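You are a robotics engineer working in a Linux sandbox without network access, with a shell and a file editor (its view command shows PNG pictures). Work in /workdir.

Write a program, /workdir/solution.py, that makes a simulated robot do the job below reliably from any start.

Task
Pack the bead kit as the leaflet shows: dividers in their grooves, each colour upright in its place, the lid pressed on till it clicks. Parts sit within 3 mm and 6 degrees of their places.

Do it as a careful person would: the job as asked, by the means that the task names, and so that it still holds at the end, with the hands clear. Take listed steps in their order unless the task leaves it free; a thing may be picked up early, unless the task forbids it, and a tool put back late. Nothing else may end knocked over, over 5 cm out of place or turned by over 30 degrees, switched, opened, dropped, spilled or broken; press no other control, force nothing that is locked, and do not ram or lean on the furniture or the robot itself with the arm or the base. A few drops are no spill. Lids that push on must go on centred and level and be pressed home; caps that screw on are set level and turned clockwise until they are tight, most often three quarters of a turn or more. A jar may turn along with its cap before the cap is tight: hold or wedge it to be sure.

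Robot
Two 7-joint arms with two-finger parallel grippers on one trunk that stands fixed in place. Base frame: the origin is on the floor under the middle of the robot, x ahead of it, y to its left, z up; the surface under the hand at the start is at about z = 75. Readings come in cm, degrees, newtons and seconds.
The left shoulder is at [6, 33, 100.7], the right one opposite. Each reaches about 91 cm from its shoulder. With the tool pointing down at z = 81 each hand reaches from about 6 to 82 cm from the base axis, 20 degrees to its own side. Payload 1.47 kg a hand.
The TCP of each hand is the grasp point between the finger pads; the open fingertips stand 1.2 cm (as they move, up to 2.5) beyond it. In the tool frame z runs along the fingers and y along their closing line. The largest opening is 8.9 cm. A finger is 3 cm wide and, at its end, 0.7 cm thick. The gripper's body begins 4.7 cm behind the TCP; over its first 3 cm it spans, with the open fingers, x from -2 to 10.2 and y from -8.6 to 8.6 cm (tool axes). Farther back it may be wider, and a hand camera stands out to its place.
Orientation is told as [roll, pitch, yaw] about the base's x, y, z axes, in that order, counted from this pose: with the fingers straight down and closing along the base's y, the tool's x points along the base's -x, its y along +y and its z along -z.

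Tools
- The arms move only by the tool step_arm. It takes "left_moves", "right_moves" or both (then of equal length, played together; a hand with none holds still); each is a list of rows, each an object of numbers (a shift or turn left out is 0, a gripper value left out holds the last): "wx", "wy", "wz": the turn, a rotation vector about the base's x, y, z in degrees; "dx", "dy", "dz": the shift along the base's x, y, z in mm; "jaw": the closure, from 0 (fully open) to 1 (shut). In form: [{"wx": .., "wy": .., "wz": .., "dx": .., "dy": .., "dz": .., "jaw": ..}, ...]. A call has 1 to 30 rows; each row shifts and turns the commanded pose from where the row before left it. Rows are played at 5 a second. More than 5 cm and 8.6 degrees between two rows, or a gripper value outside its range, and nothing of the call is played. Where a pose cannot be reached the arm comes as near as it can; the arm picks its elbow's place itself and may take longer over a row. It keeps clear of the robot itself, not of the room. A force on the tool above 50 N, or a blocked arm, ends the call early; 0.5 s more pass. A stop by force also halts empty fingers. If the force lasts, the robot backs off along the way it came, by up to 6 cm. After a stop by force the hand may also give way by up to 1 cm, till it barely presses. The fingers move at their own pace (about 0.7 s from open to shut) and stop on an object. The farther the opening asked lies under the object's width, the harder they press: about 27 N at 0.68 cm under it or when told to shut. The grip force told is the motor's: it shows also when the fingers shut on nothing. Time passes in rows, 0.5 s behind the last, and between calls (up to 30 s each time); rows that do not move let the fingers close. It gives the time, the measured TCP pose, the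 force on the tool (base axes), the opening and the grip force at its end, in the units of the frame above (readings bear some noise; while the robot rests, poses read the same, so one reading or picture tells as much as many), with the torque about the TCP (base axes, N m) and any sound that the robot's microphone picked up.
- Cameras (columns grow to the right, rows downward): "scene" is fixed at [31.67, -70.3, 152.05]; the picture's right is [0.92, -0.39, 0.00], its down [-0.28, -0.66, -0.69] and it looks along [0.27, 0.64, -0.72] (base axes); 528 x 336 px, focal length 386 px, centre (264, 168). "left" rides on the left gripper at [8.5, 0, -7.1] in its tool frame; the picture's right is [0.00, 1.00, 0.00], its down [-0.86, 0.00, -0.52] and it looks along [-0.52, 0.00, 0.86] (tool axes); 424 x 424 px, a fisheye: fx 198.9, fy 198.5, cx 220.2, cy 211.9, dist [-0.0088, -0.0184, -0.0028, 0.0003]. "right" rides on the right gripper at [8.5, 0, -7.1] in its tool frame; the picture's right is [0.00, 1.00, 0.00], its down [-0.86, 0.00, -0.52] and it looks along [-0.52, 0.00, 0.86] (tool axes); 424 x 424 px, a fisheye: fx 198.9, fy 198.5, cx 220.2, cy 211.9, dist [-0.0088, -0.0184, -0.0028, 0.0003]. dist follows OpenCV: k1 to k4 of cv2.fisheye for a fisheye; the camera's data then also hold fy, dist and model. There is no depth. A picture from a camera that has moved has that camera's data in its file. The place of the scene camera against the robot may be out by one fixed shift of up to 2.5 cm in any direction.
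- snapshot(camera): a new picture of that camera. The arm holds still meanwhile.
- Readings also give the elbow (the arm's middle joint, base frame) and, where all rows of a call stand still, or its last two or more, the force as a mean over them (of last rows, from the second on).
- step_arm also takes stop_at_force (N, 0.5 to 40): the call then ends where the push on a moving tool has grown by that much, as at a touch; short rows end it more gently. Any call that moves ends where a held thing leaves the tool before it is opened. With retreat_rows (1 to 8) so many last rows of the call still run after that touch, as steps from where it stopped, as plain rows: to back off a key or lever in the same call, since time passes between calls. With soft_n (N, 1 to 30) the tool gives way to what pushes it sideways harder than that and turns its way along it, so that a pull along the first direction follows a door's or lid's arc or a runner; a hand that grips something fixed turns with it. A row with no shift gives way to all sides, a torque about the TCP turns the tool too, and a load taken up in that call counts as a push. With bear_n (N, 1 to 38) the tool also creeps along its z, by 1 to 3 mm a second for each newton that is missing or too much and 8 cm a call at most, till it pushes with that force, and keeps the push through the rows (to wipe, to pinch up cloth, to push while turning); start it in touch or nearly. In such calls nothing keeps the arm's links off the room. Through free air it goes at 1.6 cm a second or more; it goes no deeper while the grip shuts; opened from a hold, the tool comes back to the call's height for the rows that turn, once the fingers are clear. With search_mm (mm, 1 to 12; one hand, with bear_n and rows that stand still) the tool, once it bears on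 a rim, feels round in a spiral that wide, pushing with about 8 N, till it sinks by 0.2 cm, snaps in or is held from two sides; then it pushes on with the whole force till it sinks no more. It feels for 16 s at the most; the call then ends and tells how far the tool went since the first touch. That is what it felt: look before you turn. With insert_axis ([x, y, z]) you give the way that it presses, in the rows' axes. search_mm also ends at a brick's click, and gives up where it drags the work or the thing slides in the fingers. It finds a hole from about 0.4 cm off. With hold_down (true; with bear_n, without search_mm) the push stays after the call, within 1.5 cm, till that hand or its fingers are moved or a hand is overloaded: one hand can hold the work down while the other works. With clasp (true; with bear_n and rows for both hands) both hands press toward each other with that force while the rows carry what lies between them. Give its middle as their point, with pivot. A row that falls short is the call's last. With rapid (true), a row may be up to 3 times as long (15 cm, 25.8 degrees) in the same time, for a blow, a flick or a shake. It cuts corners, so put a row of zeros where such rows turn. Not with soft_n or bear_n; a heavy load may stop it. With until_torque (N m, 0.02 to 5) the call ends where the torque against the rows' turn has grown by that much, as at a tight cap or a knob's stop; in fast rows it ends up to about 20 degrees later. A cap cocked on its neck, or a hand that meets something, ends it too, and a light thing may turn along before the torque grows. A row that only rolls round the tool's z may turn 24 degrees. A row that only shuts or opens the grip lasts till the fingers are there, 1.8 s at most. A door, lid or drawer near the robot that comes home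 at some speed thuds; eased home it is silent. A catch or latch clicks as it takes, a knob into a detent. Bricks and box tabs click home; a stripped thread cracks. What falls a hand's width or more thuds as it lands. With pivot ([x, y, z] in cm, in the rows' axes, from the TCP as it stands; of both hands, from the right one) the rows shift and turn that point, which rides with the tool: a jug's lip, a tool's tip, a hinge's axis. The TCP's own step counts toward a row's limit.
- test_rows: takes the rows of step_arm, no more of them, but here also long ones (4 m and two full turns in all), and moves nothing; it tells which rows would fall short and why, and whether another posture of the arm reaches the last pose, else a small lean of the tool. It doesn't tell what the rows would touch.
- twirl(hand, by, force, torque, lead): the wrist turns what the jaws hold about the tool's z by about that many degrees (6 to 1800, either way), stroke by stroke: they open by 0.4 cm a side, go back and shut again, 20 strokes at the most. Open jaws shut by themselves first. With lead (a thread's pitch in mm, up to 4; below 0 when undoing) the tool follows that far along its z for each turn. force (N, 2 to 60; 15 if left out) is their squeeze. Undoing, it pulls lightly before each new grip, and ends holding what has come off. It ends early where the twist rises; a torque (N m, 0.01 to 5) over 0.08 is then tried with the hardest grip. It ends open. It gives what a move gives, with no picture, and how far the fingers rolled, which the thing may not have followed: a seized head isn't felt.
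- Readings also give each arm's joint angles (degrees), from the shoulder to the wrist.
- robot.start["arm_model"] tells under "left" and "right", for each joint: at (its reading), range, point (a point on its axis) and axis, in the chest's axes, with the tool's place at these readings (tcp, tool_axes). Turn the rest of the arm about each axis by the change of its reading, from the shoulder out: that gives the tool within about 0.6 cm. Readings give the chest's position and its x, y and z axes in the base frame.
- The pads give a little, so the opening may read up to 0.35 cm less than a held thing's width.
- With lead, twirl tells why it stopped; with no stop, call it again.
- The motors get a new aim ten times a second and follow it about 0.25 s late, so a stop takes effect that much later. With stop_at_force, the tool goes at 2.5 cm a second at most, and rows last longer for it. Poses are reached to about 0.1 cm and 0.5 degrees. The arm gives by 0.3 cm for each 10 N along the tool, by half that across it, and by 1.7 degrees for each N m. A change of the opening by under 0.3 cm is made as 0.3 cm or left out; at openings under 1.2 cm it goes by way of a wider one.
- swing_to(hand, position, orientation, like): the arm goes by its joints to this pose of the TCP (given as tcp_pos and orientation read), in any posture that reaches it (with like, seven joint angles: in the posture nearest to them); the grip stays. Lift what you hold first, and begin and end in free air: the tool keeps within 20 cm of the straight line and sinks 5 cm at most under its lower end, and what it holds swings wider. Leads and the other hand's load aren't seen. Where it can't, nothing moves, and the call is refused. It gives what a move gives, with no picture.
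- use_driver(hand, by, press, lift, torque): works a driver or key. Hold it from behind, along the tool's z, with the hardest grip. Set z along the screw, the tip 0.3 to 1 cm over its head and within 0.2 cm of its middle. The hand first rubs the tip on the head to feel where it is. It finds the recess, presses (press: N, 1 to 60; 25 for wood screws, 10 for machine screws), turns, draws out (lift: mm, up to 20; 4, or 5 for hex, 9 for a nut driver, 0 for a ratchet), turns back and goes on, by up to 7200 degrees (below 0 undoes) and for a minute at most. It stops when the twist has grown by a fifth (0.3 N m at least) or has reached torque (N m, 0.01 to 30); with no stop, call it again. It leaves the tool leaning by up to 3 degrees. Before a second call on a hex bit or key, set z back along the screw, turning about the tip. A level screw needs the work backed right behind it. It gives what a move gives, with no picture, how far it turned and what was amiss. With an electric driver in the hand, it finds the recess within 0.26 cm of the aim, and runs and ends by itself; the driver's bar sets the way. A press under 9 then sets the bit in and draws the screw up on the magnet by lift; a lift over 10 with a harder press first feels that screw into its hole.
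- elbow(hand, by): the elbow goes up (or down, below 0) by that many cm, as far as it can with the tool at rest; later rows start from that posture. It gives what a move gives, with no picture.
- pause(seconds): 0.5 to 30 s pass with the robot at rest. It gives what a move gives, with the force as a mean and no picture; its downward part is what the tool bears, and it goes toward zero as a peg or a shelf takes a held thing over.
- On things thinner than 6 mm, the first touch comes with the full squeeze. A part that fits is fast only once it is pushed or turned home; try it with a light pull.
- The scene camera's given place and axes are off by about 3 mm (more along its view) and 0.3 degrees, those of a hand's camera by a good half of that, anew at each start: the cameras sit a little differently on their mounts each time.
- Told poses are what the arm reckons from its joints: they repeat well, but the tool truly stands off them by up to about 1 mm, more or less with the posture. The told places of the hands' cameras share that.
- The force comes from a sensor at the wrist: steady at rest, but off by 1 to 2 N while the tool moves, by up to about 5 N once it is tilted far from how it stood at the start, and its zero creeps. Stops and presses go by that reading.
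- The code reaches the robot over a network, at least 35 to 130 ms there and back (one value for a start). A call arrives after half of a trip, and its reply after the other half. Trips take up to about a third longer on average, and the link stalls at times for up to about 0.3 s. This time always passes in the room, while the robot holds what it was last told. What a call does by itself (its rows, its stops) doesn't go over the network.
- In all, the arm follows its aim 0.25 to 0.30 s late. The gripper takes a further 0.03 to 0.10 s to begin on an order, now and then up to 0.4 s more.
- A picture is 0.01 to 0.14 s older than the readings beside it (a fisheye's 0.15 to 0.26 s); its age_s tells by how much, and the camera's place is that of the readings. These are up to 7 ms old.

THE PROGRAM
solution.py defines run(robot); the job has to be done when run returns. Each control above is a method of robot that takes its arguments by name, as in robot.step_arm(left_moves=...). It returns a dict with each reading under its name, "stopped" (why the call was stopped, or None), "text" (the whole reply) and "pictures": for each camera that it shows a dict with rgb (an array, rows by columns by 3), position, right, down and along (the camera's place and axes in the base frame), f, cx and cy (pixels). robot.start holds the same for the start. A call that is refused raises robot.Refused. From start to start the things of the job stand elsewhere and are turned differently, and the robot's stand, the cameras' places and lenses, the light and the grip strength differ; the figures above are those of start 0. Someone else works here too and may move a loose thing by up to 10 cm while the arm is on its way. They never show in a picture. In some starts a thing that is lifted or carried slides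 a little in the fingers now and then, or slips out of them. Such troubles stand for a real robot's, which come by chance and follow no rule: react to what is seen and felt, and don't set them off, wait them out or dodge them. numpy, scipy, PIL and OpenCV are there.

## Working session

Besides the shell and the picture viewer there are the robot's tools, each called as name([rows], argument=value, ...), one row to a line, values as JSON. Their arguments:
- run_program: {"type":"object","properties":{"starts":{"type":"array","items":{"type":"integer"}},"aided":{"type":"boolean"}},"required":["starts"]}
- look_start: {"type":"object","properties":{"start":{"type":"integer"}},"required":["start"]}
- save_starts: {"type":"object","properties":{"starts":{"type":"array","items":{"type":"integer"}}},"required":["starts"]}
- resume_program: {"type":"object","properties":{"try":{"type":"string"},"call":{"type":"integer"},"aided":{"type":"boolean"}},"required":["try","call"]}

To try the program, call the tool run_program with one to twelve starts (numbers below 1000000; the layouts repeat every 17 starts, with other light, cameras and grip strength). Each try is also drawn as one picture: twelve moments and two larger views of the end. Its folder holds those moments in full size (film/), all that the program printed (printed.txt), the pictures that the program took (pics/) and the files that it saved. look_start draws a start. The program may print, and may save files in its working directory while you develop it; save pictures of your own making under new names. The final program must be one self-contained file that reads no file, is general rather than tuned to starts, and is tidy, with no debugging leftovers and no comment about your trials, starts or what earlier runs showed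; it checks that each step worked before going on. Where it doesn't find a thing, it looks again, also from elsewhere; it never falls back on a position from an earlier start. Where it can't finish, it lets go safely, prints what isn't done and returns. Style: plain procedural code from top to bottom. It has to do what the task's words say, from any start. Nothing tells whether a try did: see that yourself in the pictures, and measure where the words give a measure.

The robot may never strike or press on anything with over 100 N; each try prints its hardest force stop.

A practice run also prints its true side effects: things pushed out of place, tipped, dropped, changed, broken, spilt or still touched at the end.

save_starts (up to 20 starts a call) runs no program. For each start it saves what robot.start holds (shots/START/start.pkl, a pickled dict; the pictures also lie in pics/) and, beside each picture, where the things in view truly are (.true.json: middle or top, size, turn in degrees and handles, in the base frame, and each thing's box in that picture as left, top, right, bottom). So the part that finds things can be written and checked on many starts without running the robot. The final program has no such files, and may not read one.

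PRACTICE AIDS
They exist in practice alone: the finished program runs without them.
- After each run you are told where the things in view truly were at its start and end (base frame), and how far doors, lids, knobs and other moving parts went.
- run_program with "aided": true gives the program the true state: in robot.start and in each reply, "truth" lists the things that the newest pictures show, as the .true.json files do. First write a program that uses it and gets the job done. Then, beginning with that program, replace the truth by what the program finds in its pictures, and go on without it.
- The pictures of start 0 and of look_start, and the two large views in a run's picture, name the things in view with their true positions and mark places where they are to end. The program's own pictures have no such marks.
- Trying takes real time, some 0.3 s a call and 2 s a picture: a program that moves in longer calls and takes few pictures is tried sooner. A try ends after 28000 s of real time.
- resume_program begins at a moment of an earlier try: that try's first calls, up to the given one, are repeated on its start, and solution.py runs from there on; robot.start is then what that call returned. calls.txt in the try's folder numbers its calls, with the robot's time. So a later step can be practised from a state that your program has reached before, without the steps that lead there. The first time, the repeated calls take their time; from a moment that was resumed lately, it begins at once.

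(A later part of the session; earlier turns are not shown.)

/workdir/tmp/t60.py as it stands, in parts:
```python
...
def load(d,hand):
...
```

run_program(starts=[138,139,140,141,142,143,144,145,146,147,149,151])

```text
start 138: the program ran to its end; ended at 823 s after 570 calls; force stops 0; side effects: none; picture: runs/064_start138/film.png
truly, at the start (base frame, cm): long divider middle [63.5, 5.0, 77.2], turned -90.0 degrees; short divider middle [57.0, 23.5, 77.2], turned 0.0 degrees; short divider middle [57.0, 27.5, 77.2], turned 0.0 degrees; short divider middle [57.0, 31.5, 77.2], turned 0.0 degrees; short divider middle [57.0, 35.5, 77.2], turned 0.0 degrees; pony bead pack middle [60.4, -29.1, 77.7], turned 115.0 degrees; pony bead pack middle [35.8, 32.1, 77.7], turned 103.0 degrees; pony bead pack middle [57.2, -14.2, 77.7], turned 144.0 degrees; pony bead pack middle [36.5, 22.5, 77.7], turned -74.0 degrees; elastic cord reel middle [41.6, -26.8, 77.7], turned -21.0 degrees; elastic cord reel middle [55.8, 40.0, 77.7], turned -115.0 degrees; pony bead pack middle [64.6, 40.8, 77.7], turned 89.0 degrees; pony bead pack middle [40.2, -13.4, 77.7], turned 108.0 degrees; pony bead pack middle [52.1, -24.4, 77.7], turned 10.0 degrees; pony bead pack middle [65.1, -20.2, 77.7], turned -131.0 degrees; bead kit lid middle [40.8, 5.0, 78.0], turned -90.0 degrees
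truly, at the end (base frame, cm): long divider middle [54.1, 5.0, 77.6], turned -90.0 degrees; short divider middle [54.1, 12.3, 77.6], turned 0.0 degrees; short divider middle [54.1, 7.4, 77.6], turned 0.0 degrees; short divider middle [54.1, 2.5, 77.6], turned 0.0 degrees; short divider middle [54.1, -2.4, 77.6], turned 0.0 degrees; pony bead pack middle [56.6, 14.8, 78.1], turned 146.0 degrees; pony bead pack middle [56.5, 9.9, 78.1], turned 74.0 degrees; pony bead pack middle [56.5, 5.1, 78.1], turned 149.0 degrees; pony bead pack middle [56.6, 0.2, 78.1], turned -94.0 degrees; elastic cord reel middle [56.5, -4.8, 78.1], turned 11.0 degrees; elastic cord reel middle [51.5, 14.9, 78.1], turned -154.0 degrees; pony bead pack middle [51.5, 10.0, 78.1], turned 48.0 degrees; pony bead pack middle [51.6, 4.9, 78.1], turned 118.0 degrees; pony bead pack middle [51.7, 0.1, 78.1], turned 30.0 degrees; pony bead pack middle [51.7, -4.9, 78.1], turned -111.0 degrees; bead kit lid middle [54.1, 5.0, 80.4], turned -90.0 degrees
The kit is packed and its lid has clicked.

start 139: the program ran to its end; ended at 970 s after 675 calls; force stops 0; side effects: none; picture: runs/064_start139/film.png
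truly, at the start (base frame, cm): long divider middle [68.5, -5.0, 77.2], turned -90.0 degrees; short divider middle [62.0, 13.5, 77.2], turned 0.0 degrees; short divider middle [62.0, 17.5, 77.2], turned 0.0 degrees; short divider middle [62.0, 21.5, 77.2], turned 0.0 degrees; short divider middle [62.0, 25.5, 77.2], turned 0.0 degrees; pony bead pack middle [66.8, -36.2, 77.7], turned 179.0 degrees; pony bead pack middle [47.3, 27.0, 77.7], turned 19.0 degrees; pony bead pack middle [68.6, -24.0, 77.7], turned 93.0 degrees; pony bead pack middle [45.2, 14.5, 77.7], turned -58.0 degrees; elastic cord reel middle [50.1, -36.6, 77.7], turned 146.0 degrees; elastic cord reel middle [66.4, 33.4, 76.5], turned -115.0 degrees; pony bead pack middle [54.4, 34.7, 76.6], turned 173.0 degrees; pony bead pack middle [62.5, -24.7, 77.7], turned 97.0 degrees; pony bead pack middle [43.0, -30.6, 77.7], turned 36.0 degrees; pony bead pack middle [75.0, -32.4, 76.5], turned -104.0 degrees; bead kit lid middle [45.8, -5.0, 78.0], turned -90.0 degrees
truly, at the end (base frame, cm): long divider middle [59.1, -5.0, 77.6], turned -90.0 degrees; short divider middle [59.1, 2.3, 77.6], turned 0.0 degrees; short divider middle [59.1, -2.6, 77.6], turned 0.0 degrees; short divider middle [59.1, -7.4, 77.6], turned 0.0 degrees; short divider middle [59.1, -12.3, 77.6], turned 0.0 degrees; pony bead pack middle [61.5, 4.8, 78.1], turned -145.0 degrees; pony bead pack middle [61.5, -0.1, 78.1], turned -11.0 degrees; pony bead pack middle [61.5, -5.0, 78.1], turned 123.0 degrees; pony bead pack middle [61.6, -9.8, 78.1], turned -78.0 degrees; elastic cord reel middle [61.6, -14.8, 78.1], turned -170.0 degrees; elastic cord reel middle [56.5, 4.9, 78.1], turned -146.0 degrees; pony bead pack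 middle [56.5, -0.1, 78.1], turned -19.0 degrees; pony bead pack middle [56.5, -4.9, 78.1], turned 127.0 degrees; pony bead pack middle [56.6, -9.9, 78.1], turned 66.0 degrees; pony bead pack middle [56.6, -14.8, 78.1], turned -78.0 degrees; bead kit lid middle [59.1, -5.0, 80.4], turned -90.0 degrees
cell 6 (reel): it is not where it was.
The kit is packed and its lid has clicked.

start 140: the program ran to its end; ended at 954 s after 625 calls; force stops 0; side effects: none; picture: runs/064_start140/film.png
truly, at the start (base frame, cm): long divider middle [58.5, -10.0, 77.2], turned -90.0 degrees; short divider middle [52.0, 8.5, 77.2], turned 0.0 degrees; short divider middle [52.0, 12.5, 77.2], turned 0.0 degrees; short divider middle [52.0, 16.5, 77.2], turned 0.0 degrees; short divider middle [52.0, 20.5, 77.2], turned 0.0 degrees; pony bead pack middle [32.6, -35.7, 77.7], turned -39.0 degrees; pony bead pack middle [47.0, 28.2, 76.5], turned -28.0 degrees; pony bead pack middle [56.3, -27.0, 77.7], turned -80.0 degrees; pony bead pack middle [43.1, 8.8, 77.7], turned 150.0 degrees; elastic cord reel middle [37.5, -41.8, 77.7], turned 15.0 degrees; elastic cord reel middle [64.8, 22.8, 76.6], turned 92.0 degrees; pony bead pack middle [36.0, 13.5, 77.7], turned 28.0 degrees; pony bead pack middle [48.0, -29.2, 77.7], turned -32.0 degrees; pony bead pack middle [40.1, -50.1, 76.6], turned -4.0 degrees; pony bead pack middle [64.1, -39.2, 76.5], turned 45.0 degrees; bead kit lid middle [35.8, -10.0, 78.0], turned -90.0 degrees
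truly, at the end (base frame, cm): long divider middle [49.1, -9.9, 77.6], turned -90.0 degrees; short divider middle [49.1, -2.6, 77.6], turned 0.0 degrees; short divider middle [49.1, -7.5, 77.6], turned 0.0 degrees; short divider middle [49.1, -12.4, 77.6], turned 0.0 degrees; short divider middle [49.0, -17.3, 77.6], turned 0.0 degrees; pony bead pack middle [51.6, -0.2, 78.1], turned 2.0 degrees; pony bead pack middle [51.6, -5.1, 78.1], turned -58.0 degrees; pony bead pack middle [51.6, -9.9, 78.1], turned -51.0 degrees; pony bead pack middle [51.5, -14.8, 78.1], turned 149.0 degrees; elastic cord reel middle [51.4, -19.7, 78.1], turned 66.0 degrees; elastic cord reel middle [46.7, -0.1, 78.1], turned -56.0 degrees; pony bead pack middle [46.7, -4.9, 78.1], turned 27.0 degrees; pony bead pack middle [46.6, -9.8, 78.1], turned 0.0 degrees; pony bead pack middle [46.6, -14.9, 78.1], turned 133.0 degrees; pony bead pack middle [46.5, -19.7, 78.1], turned 70.0 degrees; bead kit lid middle [49.0, -9.9, 80.4], turned -90.0 degrees
cell 10 (teal): it is not where it was.
The kit is packed and its lid has clicked.

start 141: the program ran to its end; ended at 838 s after 598 calls; force stops 0; side effects: none; picture: runs/064_start141/film.png
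truly, at the start (base frame, cm): long divider middle [68.5, 10.0, 77.2], turned -90.0 degrees; short divider middle [62.0, 28.5, 77.2], turned 0.0 degrees; short divider middle [62.0, 32.5, 77.2], turned 0.0 degrees; short divider middle [62.0, 36.5, 77.2], turned 0.0 degrees; short divider middle [62.0, 40.5, 77.2], turned 0.0 degrees; pony bead pack middle [39.8, -9.3, 77.7], turned 61.0 degrees; pony bead pack middle [40.8, 26.4, 77.7], turned -139.0 degrees; pony bead pack middle [59.3, -6.4, 77.7], turned 155.0 degrees; pony bead pack middle [70.6, 43.2, 77.7], turned 104.0 degrees; elastic cord reel middle [73.2, -20.9, 77.0], turned 116.0 degrees; elastic cord reel middle [43.1, 32.8, 77.7], turned -32.0 degrees; pony bead pack middle [51.0, 48.0, 76.5], turned 117.0 degrees; pony bead pack middle [46.5, -7.2, 77.7], turned 134.0 degrees; pony bead pack middle [46.7, -22.4, 77.7], turned 165.0 degrees; pony bead pack middle [69.1, -14.4, 77.7], turned 38.0 degrees; bead kit lid middle [45.8, 10.0, 78.0], turned -90.0 degrees
truly, at the end (base frame, cm): long divider middle [59.1, 9.9, 77.6], turned -90.0 degrees; short divider middle [59.1, 17.3, 77.6], turned 0.0 degrees; short divider middle [59.1, 12.4, 77.6], turned 0.0 degrees; short divider middle [59.1, 7.5, 77.6], turned 0.0 degrees; short divider middle [59.1, 2.6, 77.6], turned 0.0 degrees; pony bead pack middle [61.6, 19.8, 78.1], turned 79.0 degrees; pony bead pack middle [61.6, 14.9, 78.1], turned -159.0 degrees; pony bead pack middle [61.6, 10.0, 78.1], turned 153.0 degrees; pony bead pack middle [61.7, 5.1, 78.1], turned 64.0 degrees; elastic cord reel middle [61.5, 0.1, 78.1], turned 34.0 degrees; elastic cord reel middle [56.6, 19.7, 78.1], turned -61.0 degrees; pony bead pack middle [56.7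, 14.9, 78.1], turned 67.0 degrees; pony bead pack middle [56.7, 9.9, 78.1], turned 134.0 degrees; pony bead pack middle [56.7, 5.1, 78.1], turned -174.0 degrees; pony bead pack middle [56.7, 0.1, 78.1], turned 56.0 degrees; bead kit lid middle [59.1, 9.9, 80.4], turned -90.0 degrees
The kit is packed and its lid has clicked.

start 142: the program ran to its end; ended at 2060 s after 1139 calls; force stops 0; side effects: none; picture: runs/064_start142/film.png
truly, at the start (base frame, cm): long divider middle [58.5, 10.0, 77.2], turned -90.0 degrees; short divider middle [52.0, 28.5, 77.2], turned 0.0 degrees; short divider middle [52.0, 32.5, 77.2], turned 0.0 degrees; short divider middle [52.0, 36.5, 77.2], turned 0.0 degrees; short divider middle [52.0, 40.5, 77.2], turned 0.0 degrees; pony bead pack middle [44.0, -27.9, 76.5], turned -51.0 degrees; pony bead pack middle [61.1, 43.7, 77.7], turned -71.0 degrees; pony bead pack middle [50.9, -8.7, 77.7], turned -112.0 degrees; pony bead pack middle [29.7, 35.1, 77.7], turned -69.0 degrees; elastic cord reel middle [54.1, -24.7, 77.7], turned 103.0 degrees; elastic cord reel middle [42.6, 43.6, 77.7], turned 122.0 degrees; pony bead pack middle [33.3, 43.3, 77.7], turned 125.0 degrees; pony bead pack middle [41.6, -6.7, 77.7], turned -54.0 degrees; pony bead pack middle [41.8, -18.3, 77.7], turned -45.0 degrees; pony bead pack middle [60.8, -13.9, 77.7], turned -153.0 degrees; bead kit lid middle [35.8, 10.0, 78.0], turned -90.0 degrees
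truly, at the end (base frame, cm): long divider middle [49.0, 10.0, 77.6], turned -90.0 degrees; short divider middle [49.0, 17.3, 77.6], turned 1.0 degrees; short divider middle [49.0, 12.4, 77.6], turned 0.0 degrees; short divider middle [36.1, 2.8, 78.7], turned -179.0 degrees; short divider middle [52.0, 40.5, 77.2], turned 0.0 degrees; pony bead pack middle [44.0, -27.9, 76.5], turned -51.0 degrees; pony bead pack middle [61.1, 43.7, 77.7], turned -71.0 degrees; pony bead pack middle [50.9, -8.7, 77.7], turned -112.0 degrees; pony bead pack middle [29.7, 35.1, 77.7], turned -69.0 degrees; elastic cord reel middle [54.1, -24.7, 77.7], turned 103.0 degrees; elastic cord reel middle [42.6, 43.6, 77.7], turned 122.0 degrees; pony bead pack middle [33.3, 43.3, 77.7], turned 125.0 degrees; pony bead pack middle [41.6, -6.7, 77.7], turned -54.0 degrees; pony bead pack middle [41.8, -18.3, 77.7], turned -45.0 degrees; pony bead pack middle [60.8, -13.9, 77.7], turned -153.0 degrees; bead kit lid middle [35.8, 10.0, 78.0], turned -90.0 degrees
short divider 3: it slipped out of the fingers.
short divider 3: it is nowhere to be seen.
short divider 3: the divider does not go into its grooves.
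short divider 3: the divider does not go into its grooves.
short divider 3: the divider does not go into its grooves.
short divider 3: the divider is not in its grooves.
short divider 3: the divider is not in its grooves.
short divider 3: the divider is not in its grooves.
short divider 3: it slipped out of the fingers.
short divider 3: it slipped out of the fingers.
Not done: short divider 3 and the 22 steps after it.

start 143: the program ran to its end; ended at 940 s after 643 calls; force stops 0; side effects: none; picture: runs/064_start143/film.png
truly, at the start (base frame, cm): long divider middle [63.5, 0.0, 77.2], turned -90.0 degrees; short divider middle [57.0, 18.5, 77.2], turned 0.0 degrees; short divider middle [57.0, 22.5, 77.2], turned 0.0 degrees; short divider middle [57.0, 26.5, 77.2], turned 0.0 degrees; short divider middle [57.0, 30.5, 77.2], turned 0.0 degrees; pony bead pack middle [47.3, -32.6, 77.7], turned 147.0 degrees; pony bead pack middle [39.4, 16.4, 77.7], turned 16.0 degrees; pony bead pack middle [59.4, -19.9, 77.7], turned 149.0 degrees; pony bead pack middle [36.4, 21.7, 77.7], turned -161.0 degrees; elastic cord reel middle [41.0, -27.3, 77.7], turned 66.0 degrees; elastic cord reel middle [37.5, 33.1, 77.7], turned -111.0 degrees; pony bead pack middle [70.1, 30.3, 76.6], turned -95.0 degrees; pony bead pack middle [50.7, -16.4, 77.7], turned -52.0 degrees; pony bead pack middle [61.8, -33.5, 77.7], turned -154.0 degrees; pony bead pack middle [66.3, -15.5, 77.7], turned -105.0 degrees; bead kit lid middle [40.8, 0.0, 78.0], turned -90.0 degrees
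truly, at the end (base frame, cm): long divider middle [54.1, 0.0, 77.6], turned -90.0 degrees; short divider middle [54.1, 7.4, 77.6], turned 0.0 degrees; short divider middle [54.1, 2.5, 77.6], turned 0.0 degrees; short divider middle [54.1, -2.4, 77.6], turned 0.0 degrees; short divider middle [54.1, -7.3, 77.6], turned 0.0 degrees; pony bead pack middle [56.5, 9.8, 78.1], turned 174.0 degrees; pony bead pack middle [56.6, 5.0, 78.1], turned 7.0 degrees; pony bead pack middle [56.6, 0.1, 78.1], turned 169.0 degrees; pony bead pack middle [56.6, -4.8, 78.1], turned -170.0 degrees; elastic cord reel middle [56.5, -9.7, 78.1], turned 99.0 degrees; elastic cord reel middle [51.6, 9.9, 78.1], turned -147.0 degrees; pony bead pack middle [51.7, 5.0, 78.1], turned 140.0 degrees; pony bead pack middle [51.6, 0.0, 78.1], turned -52.0 degrees; pony bead pack middle [51.7, -4.9, 78.1], turned -113.0 degrees; pony bead pack middle [51.6, -9.8, 78.1], turned -84.0 degrees; bead kit lid middle [54.1, 0.0, 80.4], turned -90.0 degrees
short divider 1: it slipped out of the fingers.
cell 1 (red): it is not where it was.
The kit is packed and its lid has clicked.

start 144: the program ran to its end; ended at 1094 s after 732 calls; force stops 0; side effects: none; picture: runs/064_start144/film.png
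truly, at the start (base frame, cm): long divider middle [68.5, 5.0, 77.2], turned -90.0 degrees; short divider middle [62.0, 23.5, 77.2], turned 0.0 degrees; short divider middle [62.0, 27.5, 77.2], turned 0.0 degrees; short divider middle [62.0, 31.5, 77.2], turned 0.0 degrees; short divider middle [62.0, 35.5, 77.2], turned 0.0 degrees; pony bead pack middle [67.4, -30.0, 77.7], turned -136.0 degrees; pony bead pack middle [58.0, 44.8, 76.6], turned 2.0 degrees; pony bead pack middle [63.8, -15.4, 77.7], turned 169.0 degrees; pony bead pack middle [49.7, 44.7, 76.6], turned 177.0 degrees; elastic cord reel middle [48.0, -19.2, 77.7], turned -93.0 degrees; elastic cord reel middle [45.9, 29.4, 77.7], turned -56.0 degrees; pony bead pack middle [35.9, 20.7, 76.6], turned 95.0 degrees; pony bead pack middle [56.5, -14.1, 77.7], turned 171.0 degrees; pony bead pack middle [59.0, -22.3, 77.7], turned -74.0 degrees; pony bead pack middle [67.3, -22.0, 77.7], turned 96.0 degrees; bead kit lid middle [45.8, 5.0, 78.0], turned -90.0 degrees
truly, at the end (base frame, cm): long divider middle [59.1, 4.9, 77.6], turned -90.0 degrees; short divider middle [59.1, 12.2, 77.6], turned 0.0 degrees; short divider middle [59.1, 7.3, 77.6], turned 0.0 degrees; short divider middle [59.1, 2.5, 77.6], turned 0.0 degrees; short divider middle [59.1, -2.4, 77.6], turned 0.0 degrees; pony bead pack middle [61.5, 14.7, 78.1], turned -96.0 degrees; pony bead pack middle [61.6, 9.8, 78.1], turned 104.0 degrees; pony bead pack middle [61.6, 5.0, 78.1], turned -170.0 degrees; pony bead pack middle [61.6, 0.0, 78.1], turned 38.0 degrees; elastic cord reel middle [61.5, -4.9, 78.1], turned -74.0 degrees; elastic cord reel middle [56.4, 14.7, 78.1], turned -84.0 degrees; pony bead pack middle [56.5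, 9.8, 78.1], turned -166.0 degrees; pony bead pack middle [56.7, 5.0, 78.1], turned -179.0 degrees; pony bead pack middle [56.7, 0.1, 78.1], turned -54.0 degrees; pony bead pack middle [56.7, -4.8, 78.1], turned 124.0 degrees; bead kit lid middle [59.1, 4.9, 80.4], turned -90.0 degrees
The kit is packed and its lid has clicked.

start 145: the program ran to its end; ended at 883 s after 610 calls; force stops 0; side effects: none; picture: runs/064_start145/film.png
truly, at the start (base frame, cm): long divider middle [58.5, 0.0, 77.2], turned -90.0 degrees; short divider middle [52.0, 18.5, 77.2], turned 0.0 degrees; short divider middle [52.0, 22.5, 77.2], turned 0.0 degrees; short divider middle [52.0, 26.5, 77.2], turned 0.0 degrees; short divider middle [52.0, 30.5, 77.2], turned 0.0 degrees; pony bead pack middle [55.5, -35.1, 77.7], turned 95.0 degrees; pony bead pack middle [36.2, 28.0, 77.7], turned -74.0 degrees; pony bead pack middle [46.9, -18.8, 77.7], turned 173.0 degrees; pony bead pack middle [32.7, 34.0, 77.7], turned 62.0 degrees; elastic cord reel middle [40.5, -27.1, 77.7], turned -149.0 degrees; elastic cord reel middle [30.4, 20.6, 77.7], turned -18.0 degrees; pony bead pack middle [57.6, 34.8, 77.7], turned 51.0 degrees; pony bead pack middle [42.0, -18.5, 77.7], turned -90.0 degrees; pony bead pack middle [36.4, -21.2, 77.7], turned -19.0 degrees; pony bead pack middle [63.8, -29.1, 76.5], turned 115.0 degrees; bead kit lid middle [35.8, 0.0, 78.0], turned -90.0 degrees
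truly, at the end (base frame, cm): long divider middle [49.1, 0.0, 77.6], turned -90.0 degrees; short divider middle [49.1, 7.3, 77.6], turned 0.0 degrees; short divider middle [49.1, 2.4, 77.6], turned 0.0 degrees; short divider middle [49.1, -2.4, 77.6], turned 0.0 degrees; short divider middle [49.0, -7.3, 77.6], turned 0.0 degrees; pony bead pack middle [51.5, 9.9, 78.1], turned 135.0 degrees; pony bead pack middle [51.5, 4.9, 78.1], turned -104.0 degrees; pony bead pack middle [51.6, -0.1, 78.1], turned -167.0 degrees; pony bead pack middle [51.5, -5.0, 78.1], turned 21.0 degrees; elastic cord reel middle [51.5, -9.8, 78.1], turned -122.0 degrees; elastic cord reel middle [46.5, 9.7, 78.1], turned -32.0 degrees; pony bead pack middle [46.6, 4.9, 78.1], turned 20.0 degrees; pony bead pack middle [46.5, -0.1, 78.1], turned -80.0 degrees; pony bead pack middle [46.6, -4.9, 78.1], turned -9.0 degrees; pony bead pack middle [46.6, -9.8, 78.1], turned 146.0 degrees; bead kit lid middle [49.1, 0.0, 80.4], turned -90.0 degrees
cell 7 (pink): it is not where it was.
The kit is packed and its lid has clicked.

start 146: the program ran to its end; ended at 886 s after 595 calls; force stops 0; side effects: none; picture: runs/064_start146/film.png
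truly, at the start (base frame, cm): long divider middle [63.5, -10.0, 77.2], turned -90.0 degrees; short divider middle [57.0, 8.5, 77.2], turned 0.0 degrees; short divider middle [57.0, 12.5, 77.2], turned 0.0 degrees; short divider middle [57.0, 16.5, 77.2], turned 0.0 degrees; short divider middle [57.0, 20.5, 77.2], turned 0.0 degrees; pony bead pack middle [64.0, -44.3, 77.7], turned 124.0 degrees; pony bead pack middle [45.2, 22.5, 77.7], turned 112.0 degrees; pony bead pack middle [56.9, -28.6, 77.7], turned 7.0 degrees; pony bead pack middle [60.5, 25.1, 77.7], turned -6.0 degrees; elastic cord reel middle [37.5, -31.4, 77.7], turned -129.0 degrees; elastic cord reel middle [36.0, 17.0, 77.7], turned -1.0 degrees; pony bead pack middle [54.0, 28.4, 76.5], turned -71.0 degrees; pony bead pack middle [52.0, -29.1, 77.7], turned -81.0 degrees; pony bead pack middle [44.3, -42.7, 77.7], turned 53.0 degrees; pony bead pack middle [65.4, -25.5, 77.7], turned 13.0 degrees; bead kit lid middle [40.8, -10.0, 78.0], turned -90.0 degrees
truly, at the end (base frame, cm): long divider middle [54.0, -10.1, 77.6], turned -90.0 degrees; short divider middle [54.0, -2.7, 77.6], turned 0.0 degrees; short divider middle [54.0, -7.6, 77.6], turned 0.0 degrees; short divider middle [54.0, -12.5, 77.6], turned 0.0 degrees; short divider middle [54.1, -17.4, 77.6], turned 0.0 degrees; pony bead pack middle [56.4, -0.3, 78.1], turned 170.0 degrees; pony bead pack middle [56.6, -5.1, 78.1], turned 92.0 degrees; pony bead pack middle [56.5, -9.9, 78.1], turned 27.0 degrees; pony bead pack middle [56.6, -14.9, 78.1], turned -32.0 degrees; elastic cord reel middle [56.6, -19.8, 78.1], turned -101.0 degrees; elastic cord reel middle [51.4, -0.2, 78.1], turned -11.0 degrees; pony bead pack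 middle [51.6, -5.1, 78.1], turned -102.0 degrees; pony bead pack middle [51.6, -10.0, 78.1], turned -52.0 degrees; pony bead pack middle [51.6, -15.0, 78.1], turned 103.0 degrees; pony bead pack middle [51.6, -19.8, 78.1], turned 42.0 degrees; bead kit lid middle [54.0, -10.0, 80.4], turned -90.0 degrees
cell 4 (green): it is not where it was.
The kit is packed and its lid has clicked.

start 147: the program ran to its end; ended at 2495 s after 1523 calls; force stops 0; side effects: none; picture: runs/064_start147/film.png
truly, at the start (base frame, cm): long divider middle [73.5, 10.0, 77.2], turned -90.0 degrees; short divider middle [67.0, 28.5, 77.2], turned 0.0 degrees; short divider middle [67.0, 32.5, 77.2], turned 0.0 degrees; short divider middle [67.0, 36.5, 77.2], turned 0.0 degrees; short divider middle [67.0, 40.5, 77.2], turned 0.0 degrees; pony bead pack middle [75.7, -21.5, 77.7], turned 9.0 degrees; pony bead pack middle [62.2, 45.9, 77.7], turned -127.0 degrees; pony bead pack middle [50.3, -8.7, 77.7], turned 17.0 degrees; pony bead pack middle [45.7, 28.2, 77.7], turned -128.0 degrees; elastic cord reel middle [59.1, -23.5, 77.7], turned 123.0 degrees; elastic cord reel middle [57.0, 40.1, 77.7], turned 163.0 degrees; pony bead pack middle [75.8, 43.1, 77.7], turned 68.0 degrees; pony bead pack middle [62.2, -8.4, 77.7], turned 28.0 degrees; pony bead pack middle [48.4, -19.0, 77.7], turned 174.0 degrees; pony bead pack middle [75.2, -11.2, 77.7], turned 90.0 degrees; bead kit lid middle [47.4, 9.9, 78.0], turned -88.0 degrees
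truly, at the end (base frame, cm): long divider middle [64.1, 9.9, 77.6], turned -90.0 degrees; short divider middle [64.1, 17.3, 77.6], turned 0.0 degrees; short divider middle [64.1, 12.4, 77.6], turned 0.0 degrees; short divider middle [64.1, 7.5, 77.6], turned 0.0 degrees; short divider middle [64.1, 2.6, 77.6], turned 0.0 degrees; pony bead pack middle [66.6, 19.8, 78.1], turned 34.0 degrees; pony bead pack middle [66.6, 14.9, 78.1], turned -110.0 degrees; pony bead pack middle [66.5, 10.0, 78.1], turned 27.0 degrees; pony bead pack middle [66.6, 5.0, 78.1], turned -158.0 degrees; elastic cord reel middle [66.6, 0.1, 78.1], turned 145.0 degrees; elastic cord reel middle [61.6, 19.8, 78.1], turned 124.0 degrees; pony bead pack middle [61.5, 14.8, 78.1], turned 32.0 degrees; pony bead pack middle [61.7, 10.0, 78.1], turned 28.0 degrees; pony bead pack middle [61.7, 5.0, 78.1], turned -167.0 degrees; pony bead pack middle [61.6, 0.0, 78.1], turned 113.0 degrees; bead kit lid middle [64.1, 9.9, 80.4], turned -90.0 degrees
short divider 2: it slipped out of the fingers.
short divider 2: the divider does not go into its grooves.
short divider 2: the divider does not go into its grooves.
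short divider 2: the divider does not go into its grooves.
short divider 2: the divider does not go into its grooves.
short divider 2: the divider does not go into its grooves.
short divider 2: the divider does not go into its grooves.
short divider 2: the divider does not go into its grooves.
cell 2 (orange): it slipped out of the fingers.
cell 2 (orange): it gives no hold.
cell 2 (orange): it gives no hold.
cell 2 (orange): it gives no hold.
cell 4 (green): it is not where it was.
The kit is packed and its lid has clicked.

start 149: the program ran to its end; ended at 817 s after 574 calls; force stops 0; side effects: none; picture: runs/064_start149/film.png
truly, at the start (base frame, cm): long divider middle [63.5, 0.0, 77.2], turned -90.0 degrees; short divider middle [57.0, 18.5, 77.2], turned 0.0 degrees; short divider middle [57.0, 22.5, 77.2], turned 0.0 degrees; short divider middle [57.0, 26.5, 77.2], turned 0.0 degrees; short divider middle [57.0, 30.5, 77.2], turned 0.0 degrees; pony bead pack middle [61.2, -34.6, 77.7], turned -8.0 degrees; pony bead pack middle [41.0, 30.9, 77.7], turned -107.0 degrees; pony bead pack middle [62.5, -18.8, 77.7], turned 13.0 degrees; pony bead pack middle [39.3, 18.9, 77.7], turned 75.0 degrees; elastic cord reel middle [46.0, -35.5, 77.7], turned -33.0 degrees; elastic cord reel middle [49.3, 34.5, 77.7], turned 162.0 degrees; pony bead pack middle [64.0, 34.4, 77.7], turned 152.0 degrees; pony bead pack middle [51.0, -17.2, 77.7], turned 51.0 degrees; pony bead pack middle [70.0, -29.8, 76.6], turned 92.0 degrees; pony bead pack middle [59.7, -28.7, 77.7], turned -75.0 degrees; bead kit lid middle [40.8, 0.0, 78.0], turned -90.0 degrees
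truly, at the end (base frame, cm): long divider middle [54.1, 0.0, 77.6], turned -90.0 degrees; short divider middle [54.1, 7.4, 77.6], turned 0.0 degrees; short divider middle [54.1, 2.5, 77.6], turned 0.0 degrees; short divider middle [54.1, -2.4, 77.6], turned 0.0 degrees; short divider middle [54.1, -7.3, 77.6], turned 0.0 degrees; pony bead pack middle [56.6, 9.8, 78.1], turned 34.0 degrees; pony bead pack middle [56.6, 5.1, 78.1], turned -138.0 degrees; pony bead pack middle [56.6, 0.1, 78.1], turned 34.0 degrees; pony bead pack middle [56.7, -4.9, 78.1], turned 64.0 degrees; elastic cord reel middle [56.5, -9.7, 78.1], turned 10.0 degrees; elastic cord reel middle [51.5, 9.8, 78.1], turned 124.0 degrees; pony bead pack middle [51.6, 5.0, 78.1], turned 112.0 degrees; pony bead pack middle [51.7, 0.1, 78.1], turned 72.0 degrees; pony bead pack middle [51.7, -4.9, 78.1], turned -179.0 degrees; pony bead pack middle [51.6, -9.8, 78.1], turned -45.0 degrees; bead kit lid middle [54.1, 0.0, 80.4], turned -90.0 degrees
The kit is packed and its lid has clicked.

start 151: the program ran to its end; ended at 899 s after 641 calls; force stops 0; side effects: none; picture: runs/064_start151/film.png
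truly, at the start (base frame, cm): long divider middle [68.5, 0.0, 77.2], turned -90.0 degrees; short divider middle [62.0, 18.5, 77.2], turned 0.0 degrees; short divider middle [62.0, 22.5, 77.2], turned 0.0 degrees; short divider middle [62.0, 26.5, 77.2], turned 0.0 degrees; short divider middle [62.0, 30.5, 77.2], turned 0.0 degrees; pony bead pack middle [43.5, -24.7, 77.7], turned 130.0 degrees; pony bead pack middle [37.8, 26.3, 77.0], turned 66.0 degrees; pony bead pack middle [62.7, -15.9, 77.7], turned -172.0 degrees; pony bead pack middle [58.6, 37.7, 76.5], turned 79.0 degrees; elastic cord reel middle [59.9, -23.5, 77.7], turned -72.0 degrees; elastic cord reel middle [37.8, 17.3, 77.0], turned -140.0 degrees; pony bead pack middle [48.8, 19.5, 77.7], turned 38.0 degrees; pony bead pack middle [42.8, -19.0, 77.7], turned 17.0 degrees; pony bead pack middle [54.6, -34.3, 77.7], turned 45.0 degrees; pony bead pack middle [74.0, -26.2, 76.5], turned 106.0 degrees; bead kit lid middle [45.8, 0.0, 78.0], turned -90.0 degrees
truly, at the end (base frame, cm): long divider middle [59.1, -0.1, 77.6], turned -90.0 degrees; short divider middle [59.1, 7.3, 77.6], turned 0.0 degrees; short divider middle [59.1, 2.4, 77.6], turned 0.0 degrees; short divider middle [59.1, -2.5, 77.6], turned 0.0 degrees; short divider middle [59.1, -7.4, 77.6], turned 0.0 degrees; pony bead pack middle [61.6, 9.8, 78.1], turned 138.0 degrees; pony bead pack middle [61.6, 5.0, 78.1], turned 128.0 degrees; pony bead pack middle [61.5, -0.1, 78.1], turned -101.0 degrees; pony bead pack middle [61.6, -4.9, 78.1], turned 38.0 degrees; elastic cord reel middle [61.5, -9.8, 78.1], turned -42.0 degrees; elastic cord reel middle [56.6, 9.7, 78.1], turned -78.0 degrees; pony bead pack middle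 [56.6, 4.9, 78.1], turned 18.0 degrees; pony bead pack middle [56.7, 0.0, 78.1], turned 27.0 degrees; pony bead pack middle [56.6, -4.9, 78.1], turned 85.0 degrees; pony bead pack middle [56.6, -9.9, 78.1], turned 136.0 degrees; bead kit lid middle [59.1, -0.1, 80.4], turned -90.0 degrees
The kit is packed and its lid has clicked.
```

```bash
cd /workdir
cat > tmp/lst.py <<'E'
import json,glob,sys
d='/workdir/runs/'+sys.argv[1]; lo,hi=int(sys.argv[2]),int(sys.argv[3])
L=[l.split() for l in open(d+'/calls.txt')]
fs=sorted(glob.glob(d+'/pics/*.json'),key=lambda f:int(f.split('/')[-1].split('_')[0]))[3:]
snaps=[i for i,l in enumerate(L) if l[3]=='snapshot']
print(' | '.join('%d %s %s'%(i+1,f.split('/')[-1][:-5].replace('_left','L').replace('_right','R'),','.join(str(round(x)) for x in json.load(open(f))['position'])) for i,f in zip(snaps,fs) if lo<=i<=hi))
E
python tmp/lst.py 064_start142 130 620; echo; python tmp/lst.py 064_start147 110 330
```

```text
133 159L 40,12,92 | 141 167L 40,13,93 | 152 180L 43,36,90 | 166 195L 40,8,93 | 171 201L 36,13,100 | 173 203L 45,26,100 | 175 205L 36,25,100 | 177 207L 38,38,100 | 179 210L 63,38,100 | 183 214R 36,5,100 | 185 216R 44,-9,100 | 187 218R 30,-10,100 | 189 221R 36,-22,100 | 191 223R 62,-14,100 | 193 225R 41,10,100 | 198 231R 50,-4,100 | 200 233R 35,-5,100 | 202 235R 41,-17,100 | 204 237R 67,-8,100 | 207 241L 41,8,100 | 209 243L 50,21,100 | 211 245L 36,22,100 | 213 247L 42,34,100 | 215 249L 68,32,100 | 217 252L 31,9,100 | 219 254L 40,22,100 | 221 256L 34,20,100 | 223 258L 37,35,100 | 225 260L 58,32,100 | 228 264R 32,8,100 | 230 266R 39,-5,100 | 232 268R 26,-7,100 | 234 270R 33,-17,100 | 236 272R 57,-8,100 | 240 277R 40,8,93 | 242 279R 36,5,100 | 247 284R 45,-9,100 | 249 286R 30,-10,100 | 251 288R 36,-22,100 | 253 290R 63,-14,100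 | 257 295L 37,13,100 | 259 297L 46,26,100 | 261 299L 37,25,100 | 263 301L 39,38,100 | 265 303L 63,38,100 | 267 306L 42,8,100 | 269 308L 50,21,100 | 271 310L 36,22,100 | 273 312L 43,34,100 | 275 314L 68,32,100 | 278 317R 42,10,100 | 283 323R 49,-4,100 | 285 325R 35,-5,100 | 287 327R 41,-17,100 | 289 329R 68,-8,100 | 291 331R 32,9,100 | 293 333R 40,-5,100 | 295 336R 26,-6,100 | 297 338R 33,-17,100 | 299 340R 57,-8,100 | 302 343L 32,9,100 | 307 348L 40,22,100 | 309 350L 34,20,100 | 311 352L 37,35,100 | 313 355L 58,32,100 | 316 358L 44,33,90 | 320 362L 44,32,90 | 328 370L 40,8,92 | 351 395L 40,8,93 | 353 397L 36,13,100 | 355 399L 45,26,100 | 357 401L 36,25,100 | 359 403L 38,38,100 | 361 406L 63,38,100 | 365 410R 36,4,100 | 367 412R 44,-9,100 | 369 414R 30,-10,100 | 371 416R 36,-22,100 | 373 418R 62,-14,100 | 375 420R 41,10,100 | 380 426R 49,-4,100 | 382 428R 35,-5,100 | 384 430R 41,-17,100 | 386 432R 67,-8,100 | 389 435L 41,8,100 | 394 440L 50,21,100 | 396 442L 36,22,100 | 398 444L 42,34,100 | 400 447L 68,32,100 | 402 449L 31,9,100 | 404 451L 40,22,100 | 406 453L 34,20,100 | 408 455L 37,35,100 | 410 457L 58,32,100 | 413 460R 32,8,100 | 415 462R 39,-5,100 | 417 464R 25,-7,100 | 419 466R 33,-17,100 | 421 469R 57,-8,100 | 425 473L 43,32,90 | 429 477L 44,32,90 | 437 485L 40,8,92 | 468 518L 40,8,93 | 470 520L 36,13,100 | 472 522L 45,26,100 | 474 524L 36,25,100 | 476 526L 38,38,100 | 478 528L 63,38,100 | 482 533R 36,4,100 | 484 535R 44,-9,100 | 486 537R 30,-10,100 | 488 539R 36,-22,100 | 490 541R 62,-14,100 | 492 543R 41,9,100 | 497 548R 49,-4,100 | 499 550R 35,-5,100 | 501 552R 41,-17,100 | 503 554R 67,-8,100 | 506 557L 41,8,100 | 511 563L 50,21,100 | 513 565L 36,22,100 | 515 567L 42,34,100 | 517 569L 68,32,100 | 519 571L 31,9,100 | 521 573L 40,22,100 | 523 575L 34,20,100 | 525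 577L 37,35,100 | 527 579L 58,32,100 | 530 582R 31,9,100 | 532 584R 39,-5,100 | 534 586R 25,-7,100 | 536 588R 33,-17,100 | 538 591R 57,-8,100 | 542 595L 43,33,90 | 549 602L 44,32,90 | 557 610L 40,8,92 | 578 633L 40,8,93 | 580 635L 36,13,100 | 582 637L 45,26,100 | 584 639L 36,25,100 | 586 641L 38,38,100 | 588 643L 63,38,100 | 592 647R 36,5,100 | 594 650R 44,-9,100 | 596 652R 30,-10,100 | 598 654R 36,-22,100 | 600 656R 62,-14,100 | 602 658R 41,10,100 | 607 663R 49,-4,100 | 609 665R 35,-5,100 | 611 667R 41,-17,100 | 613 669R 67,-8,100 | 616 672L 41,8,100 | 618 674L 50,22,100 | 620 676L 36,22,100

116 139L 56,17,93 | 127 152L 59,33,90 | 138 164L 56,12,93 | 140 166L 52,12,100 | 142 168L 61,26,100 | 144 171L 47,25,100 | 146 173L 53,39,100 | 148 175L 77,37,100 | 152 180R 49,4,100 | 154 182R 57,-9,100 | 156 184R 46,-8,100 | 158 186R 52,-21,100 | 160 189R 75,-15,100 | 164 193L 59,29,90 | 168 197L 59,29,90 | 176 206L 55,12,92 | 199 233L 56,12,93 | 201 235L 52,12,100 | 203 237L 61,26,100 | 205 239L 47,26,100 | 207 241L 53,39,100 | 209 243L 77,37,100 | 214 249R 49,4,100 | 216 251R 57,-9,100 | 218 253R 46,-9,100 | 220 255R 52,-21,100 | 222 257R 75,-15,100 | 226 262L 58,29,90 | 230 266L 59,29,90 | 238 275L 56,12,92 | 261 300L 56,12,93 | 263 302L 52,12,100 | 265 304L 61,26,100 | 267 306L 47,26,100 | 269 308L 53,39,100 | 271 311L 77,37,100 | 275 315R 49,4,100 | 277 317R 57,-9,100 | 279 319R 46,-8,100 | 281 321R 52,-21,100 | 283 323R 75,-15,100 | 287 328L 59,29,90 | 291 332L 59,29,90 | 299 340L 56,12,92 | 322 365L 56,12,93 | 324 367L 52,12,100 | 326 369L 61,25,100 | 328 371L 47,25,100 | 330 373L 53,39,100
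```

View /workdir/runs/064_start142/film.png

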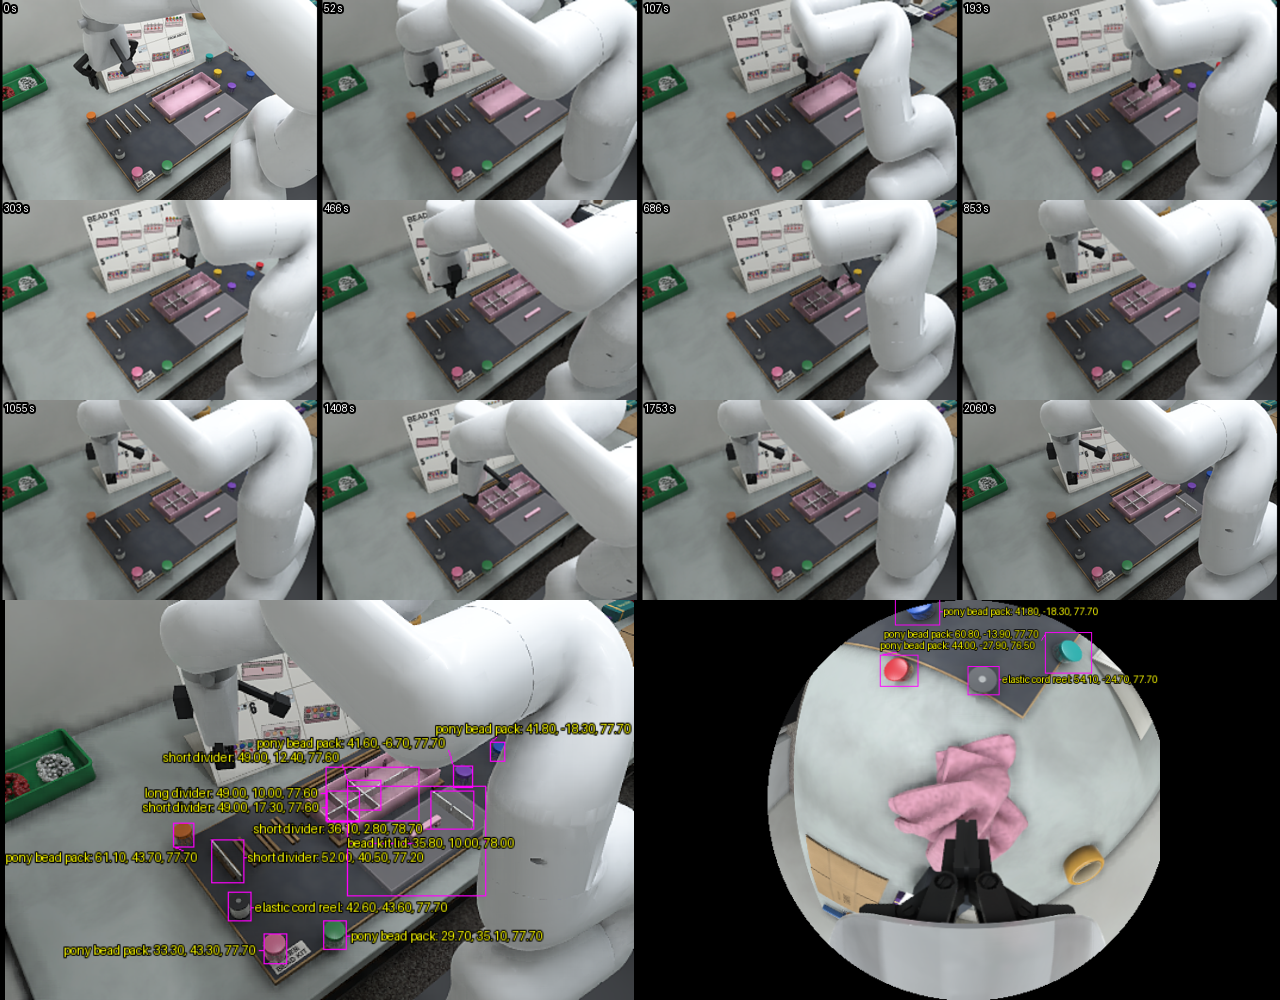

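```bash
cd /workdir && python - <<'E'
import cv2,numpy as np
def crop(f):
    im=cv2.imread(f); im=im[110:290,130:310]; im=cv2.resize(im,None,fx=2.1,fy=2.1,interpolation=cv2.INTER_CUBIC); cv2.putText(im,f[-23:],(2,14),0,.5,(0,255,255),1); return im
A=['runs/064_start142/pics/%s_left.png'%n for n in (180,358,362,370)]+['runs/064_start142/pics/%s_left.png'%n for n in (473,477,485,610)]+['runs/064_start147/pics/%s_left.png'%n for n in (152,193,197,206)]
ims=[crop(f) for f in A]
cv2.imwrite('tmp/a.png',np.vstack([np.hstack(ims[i:i+4]) for i in range(0,12,4)]))
E
```

```text
(no output)
```

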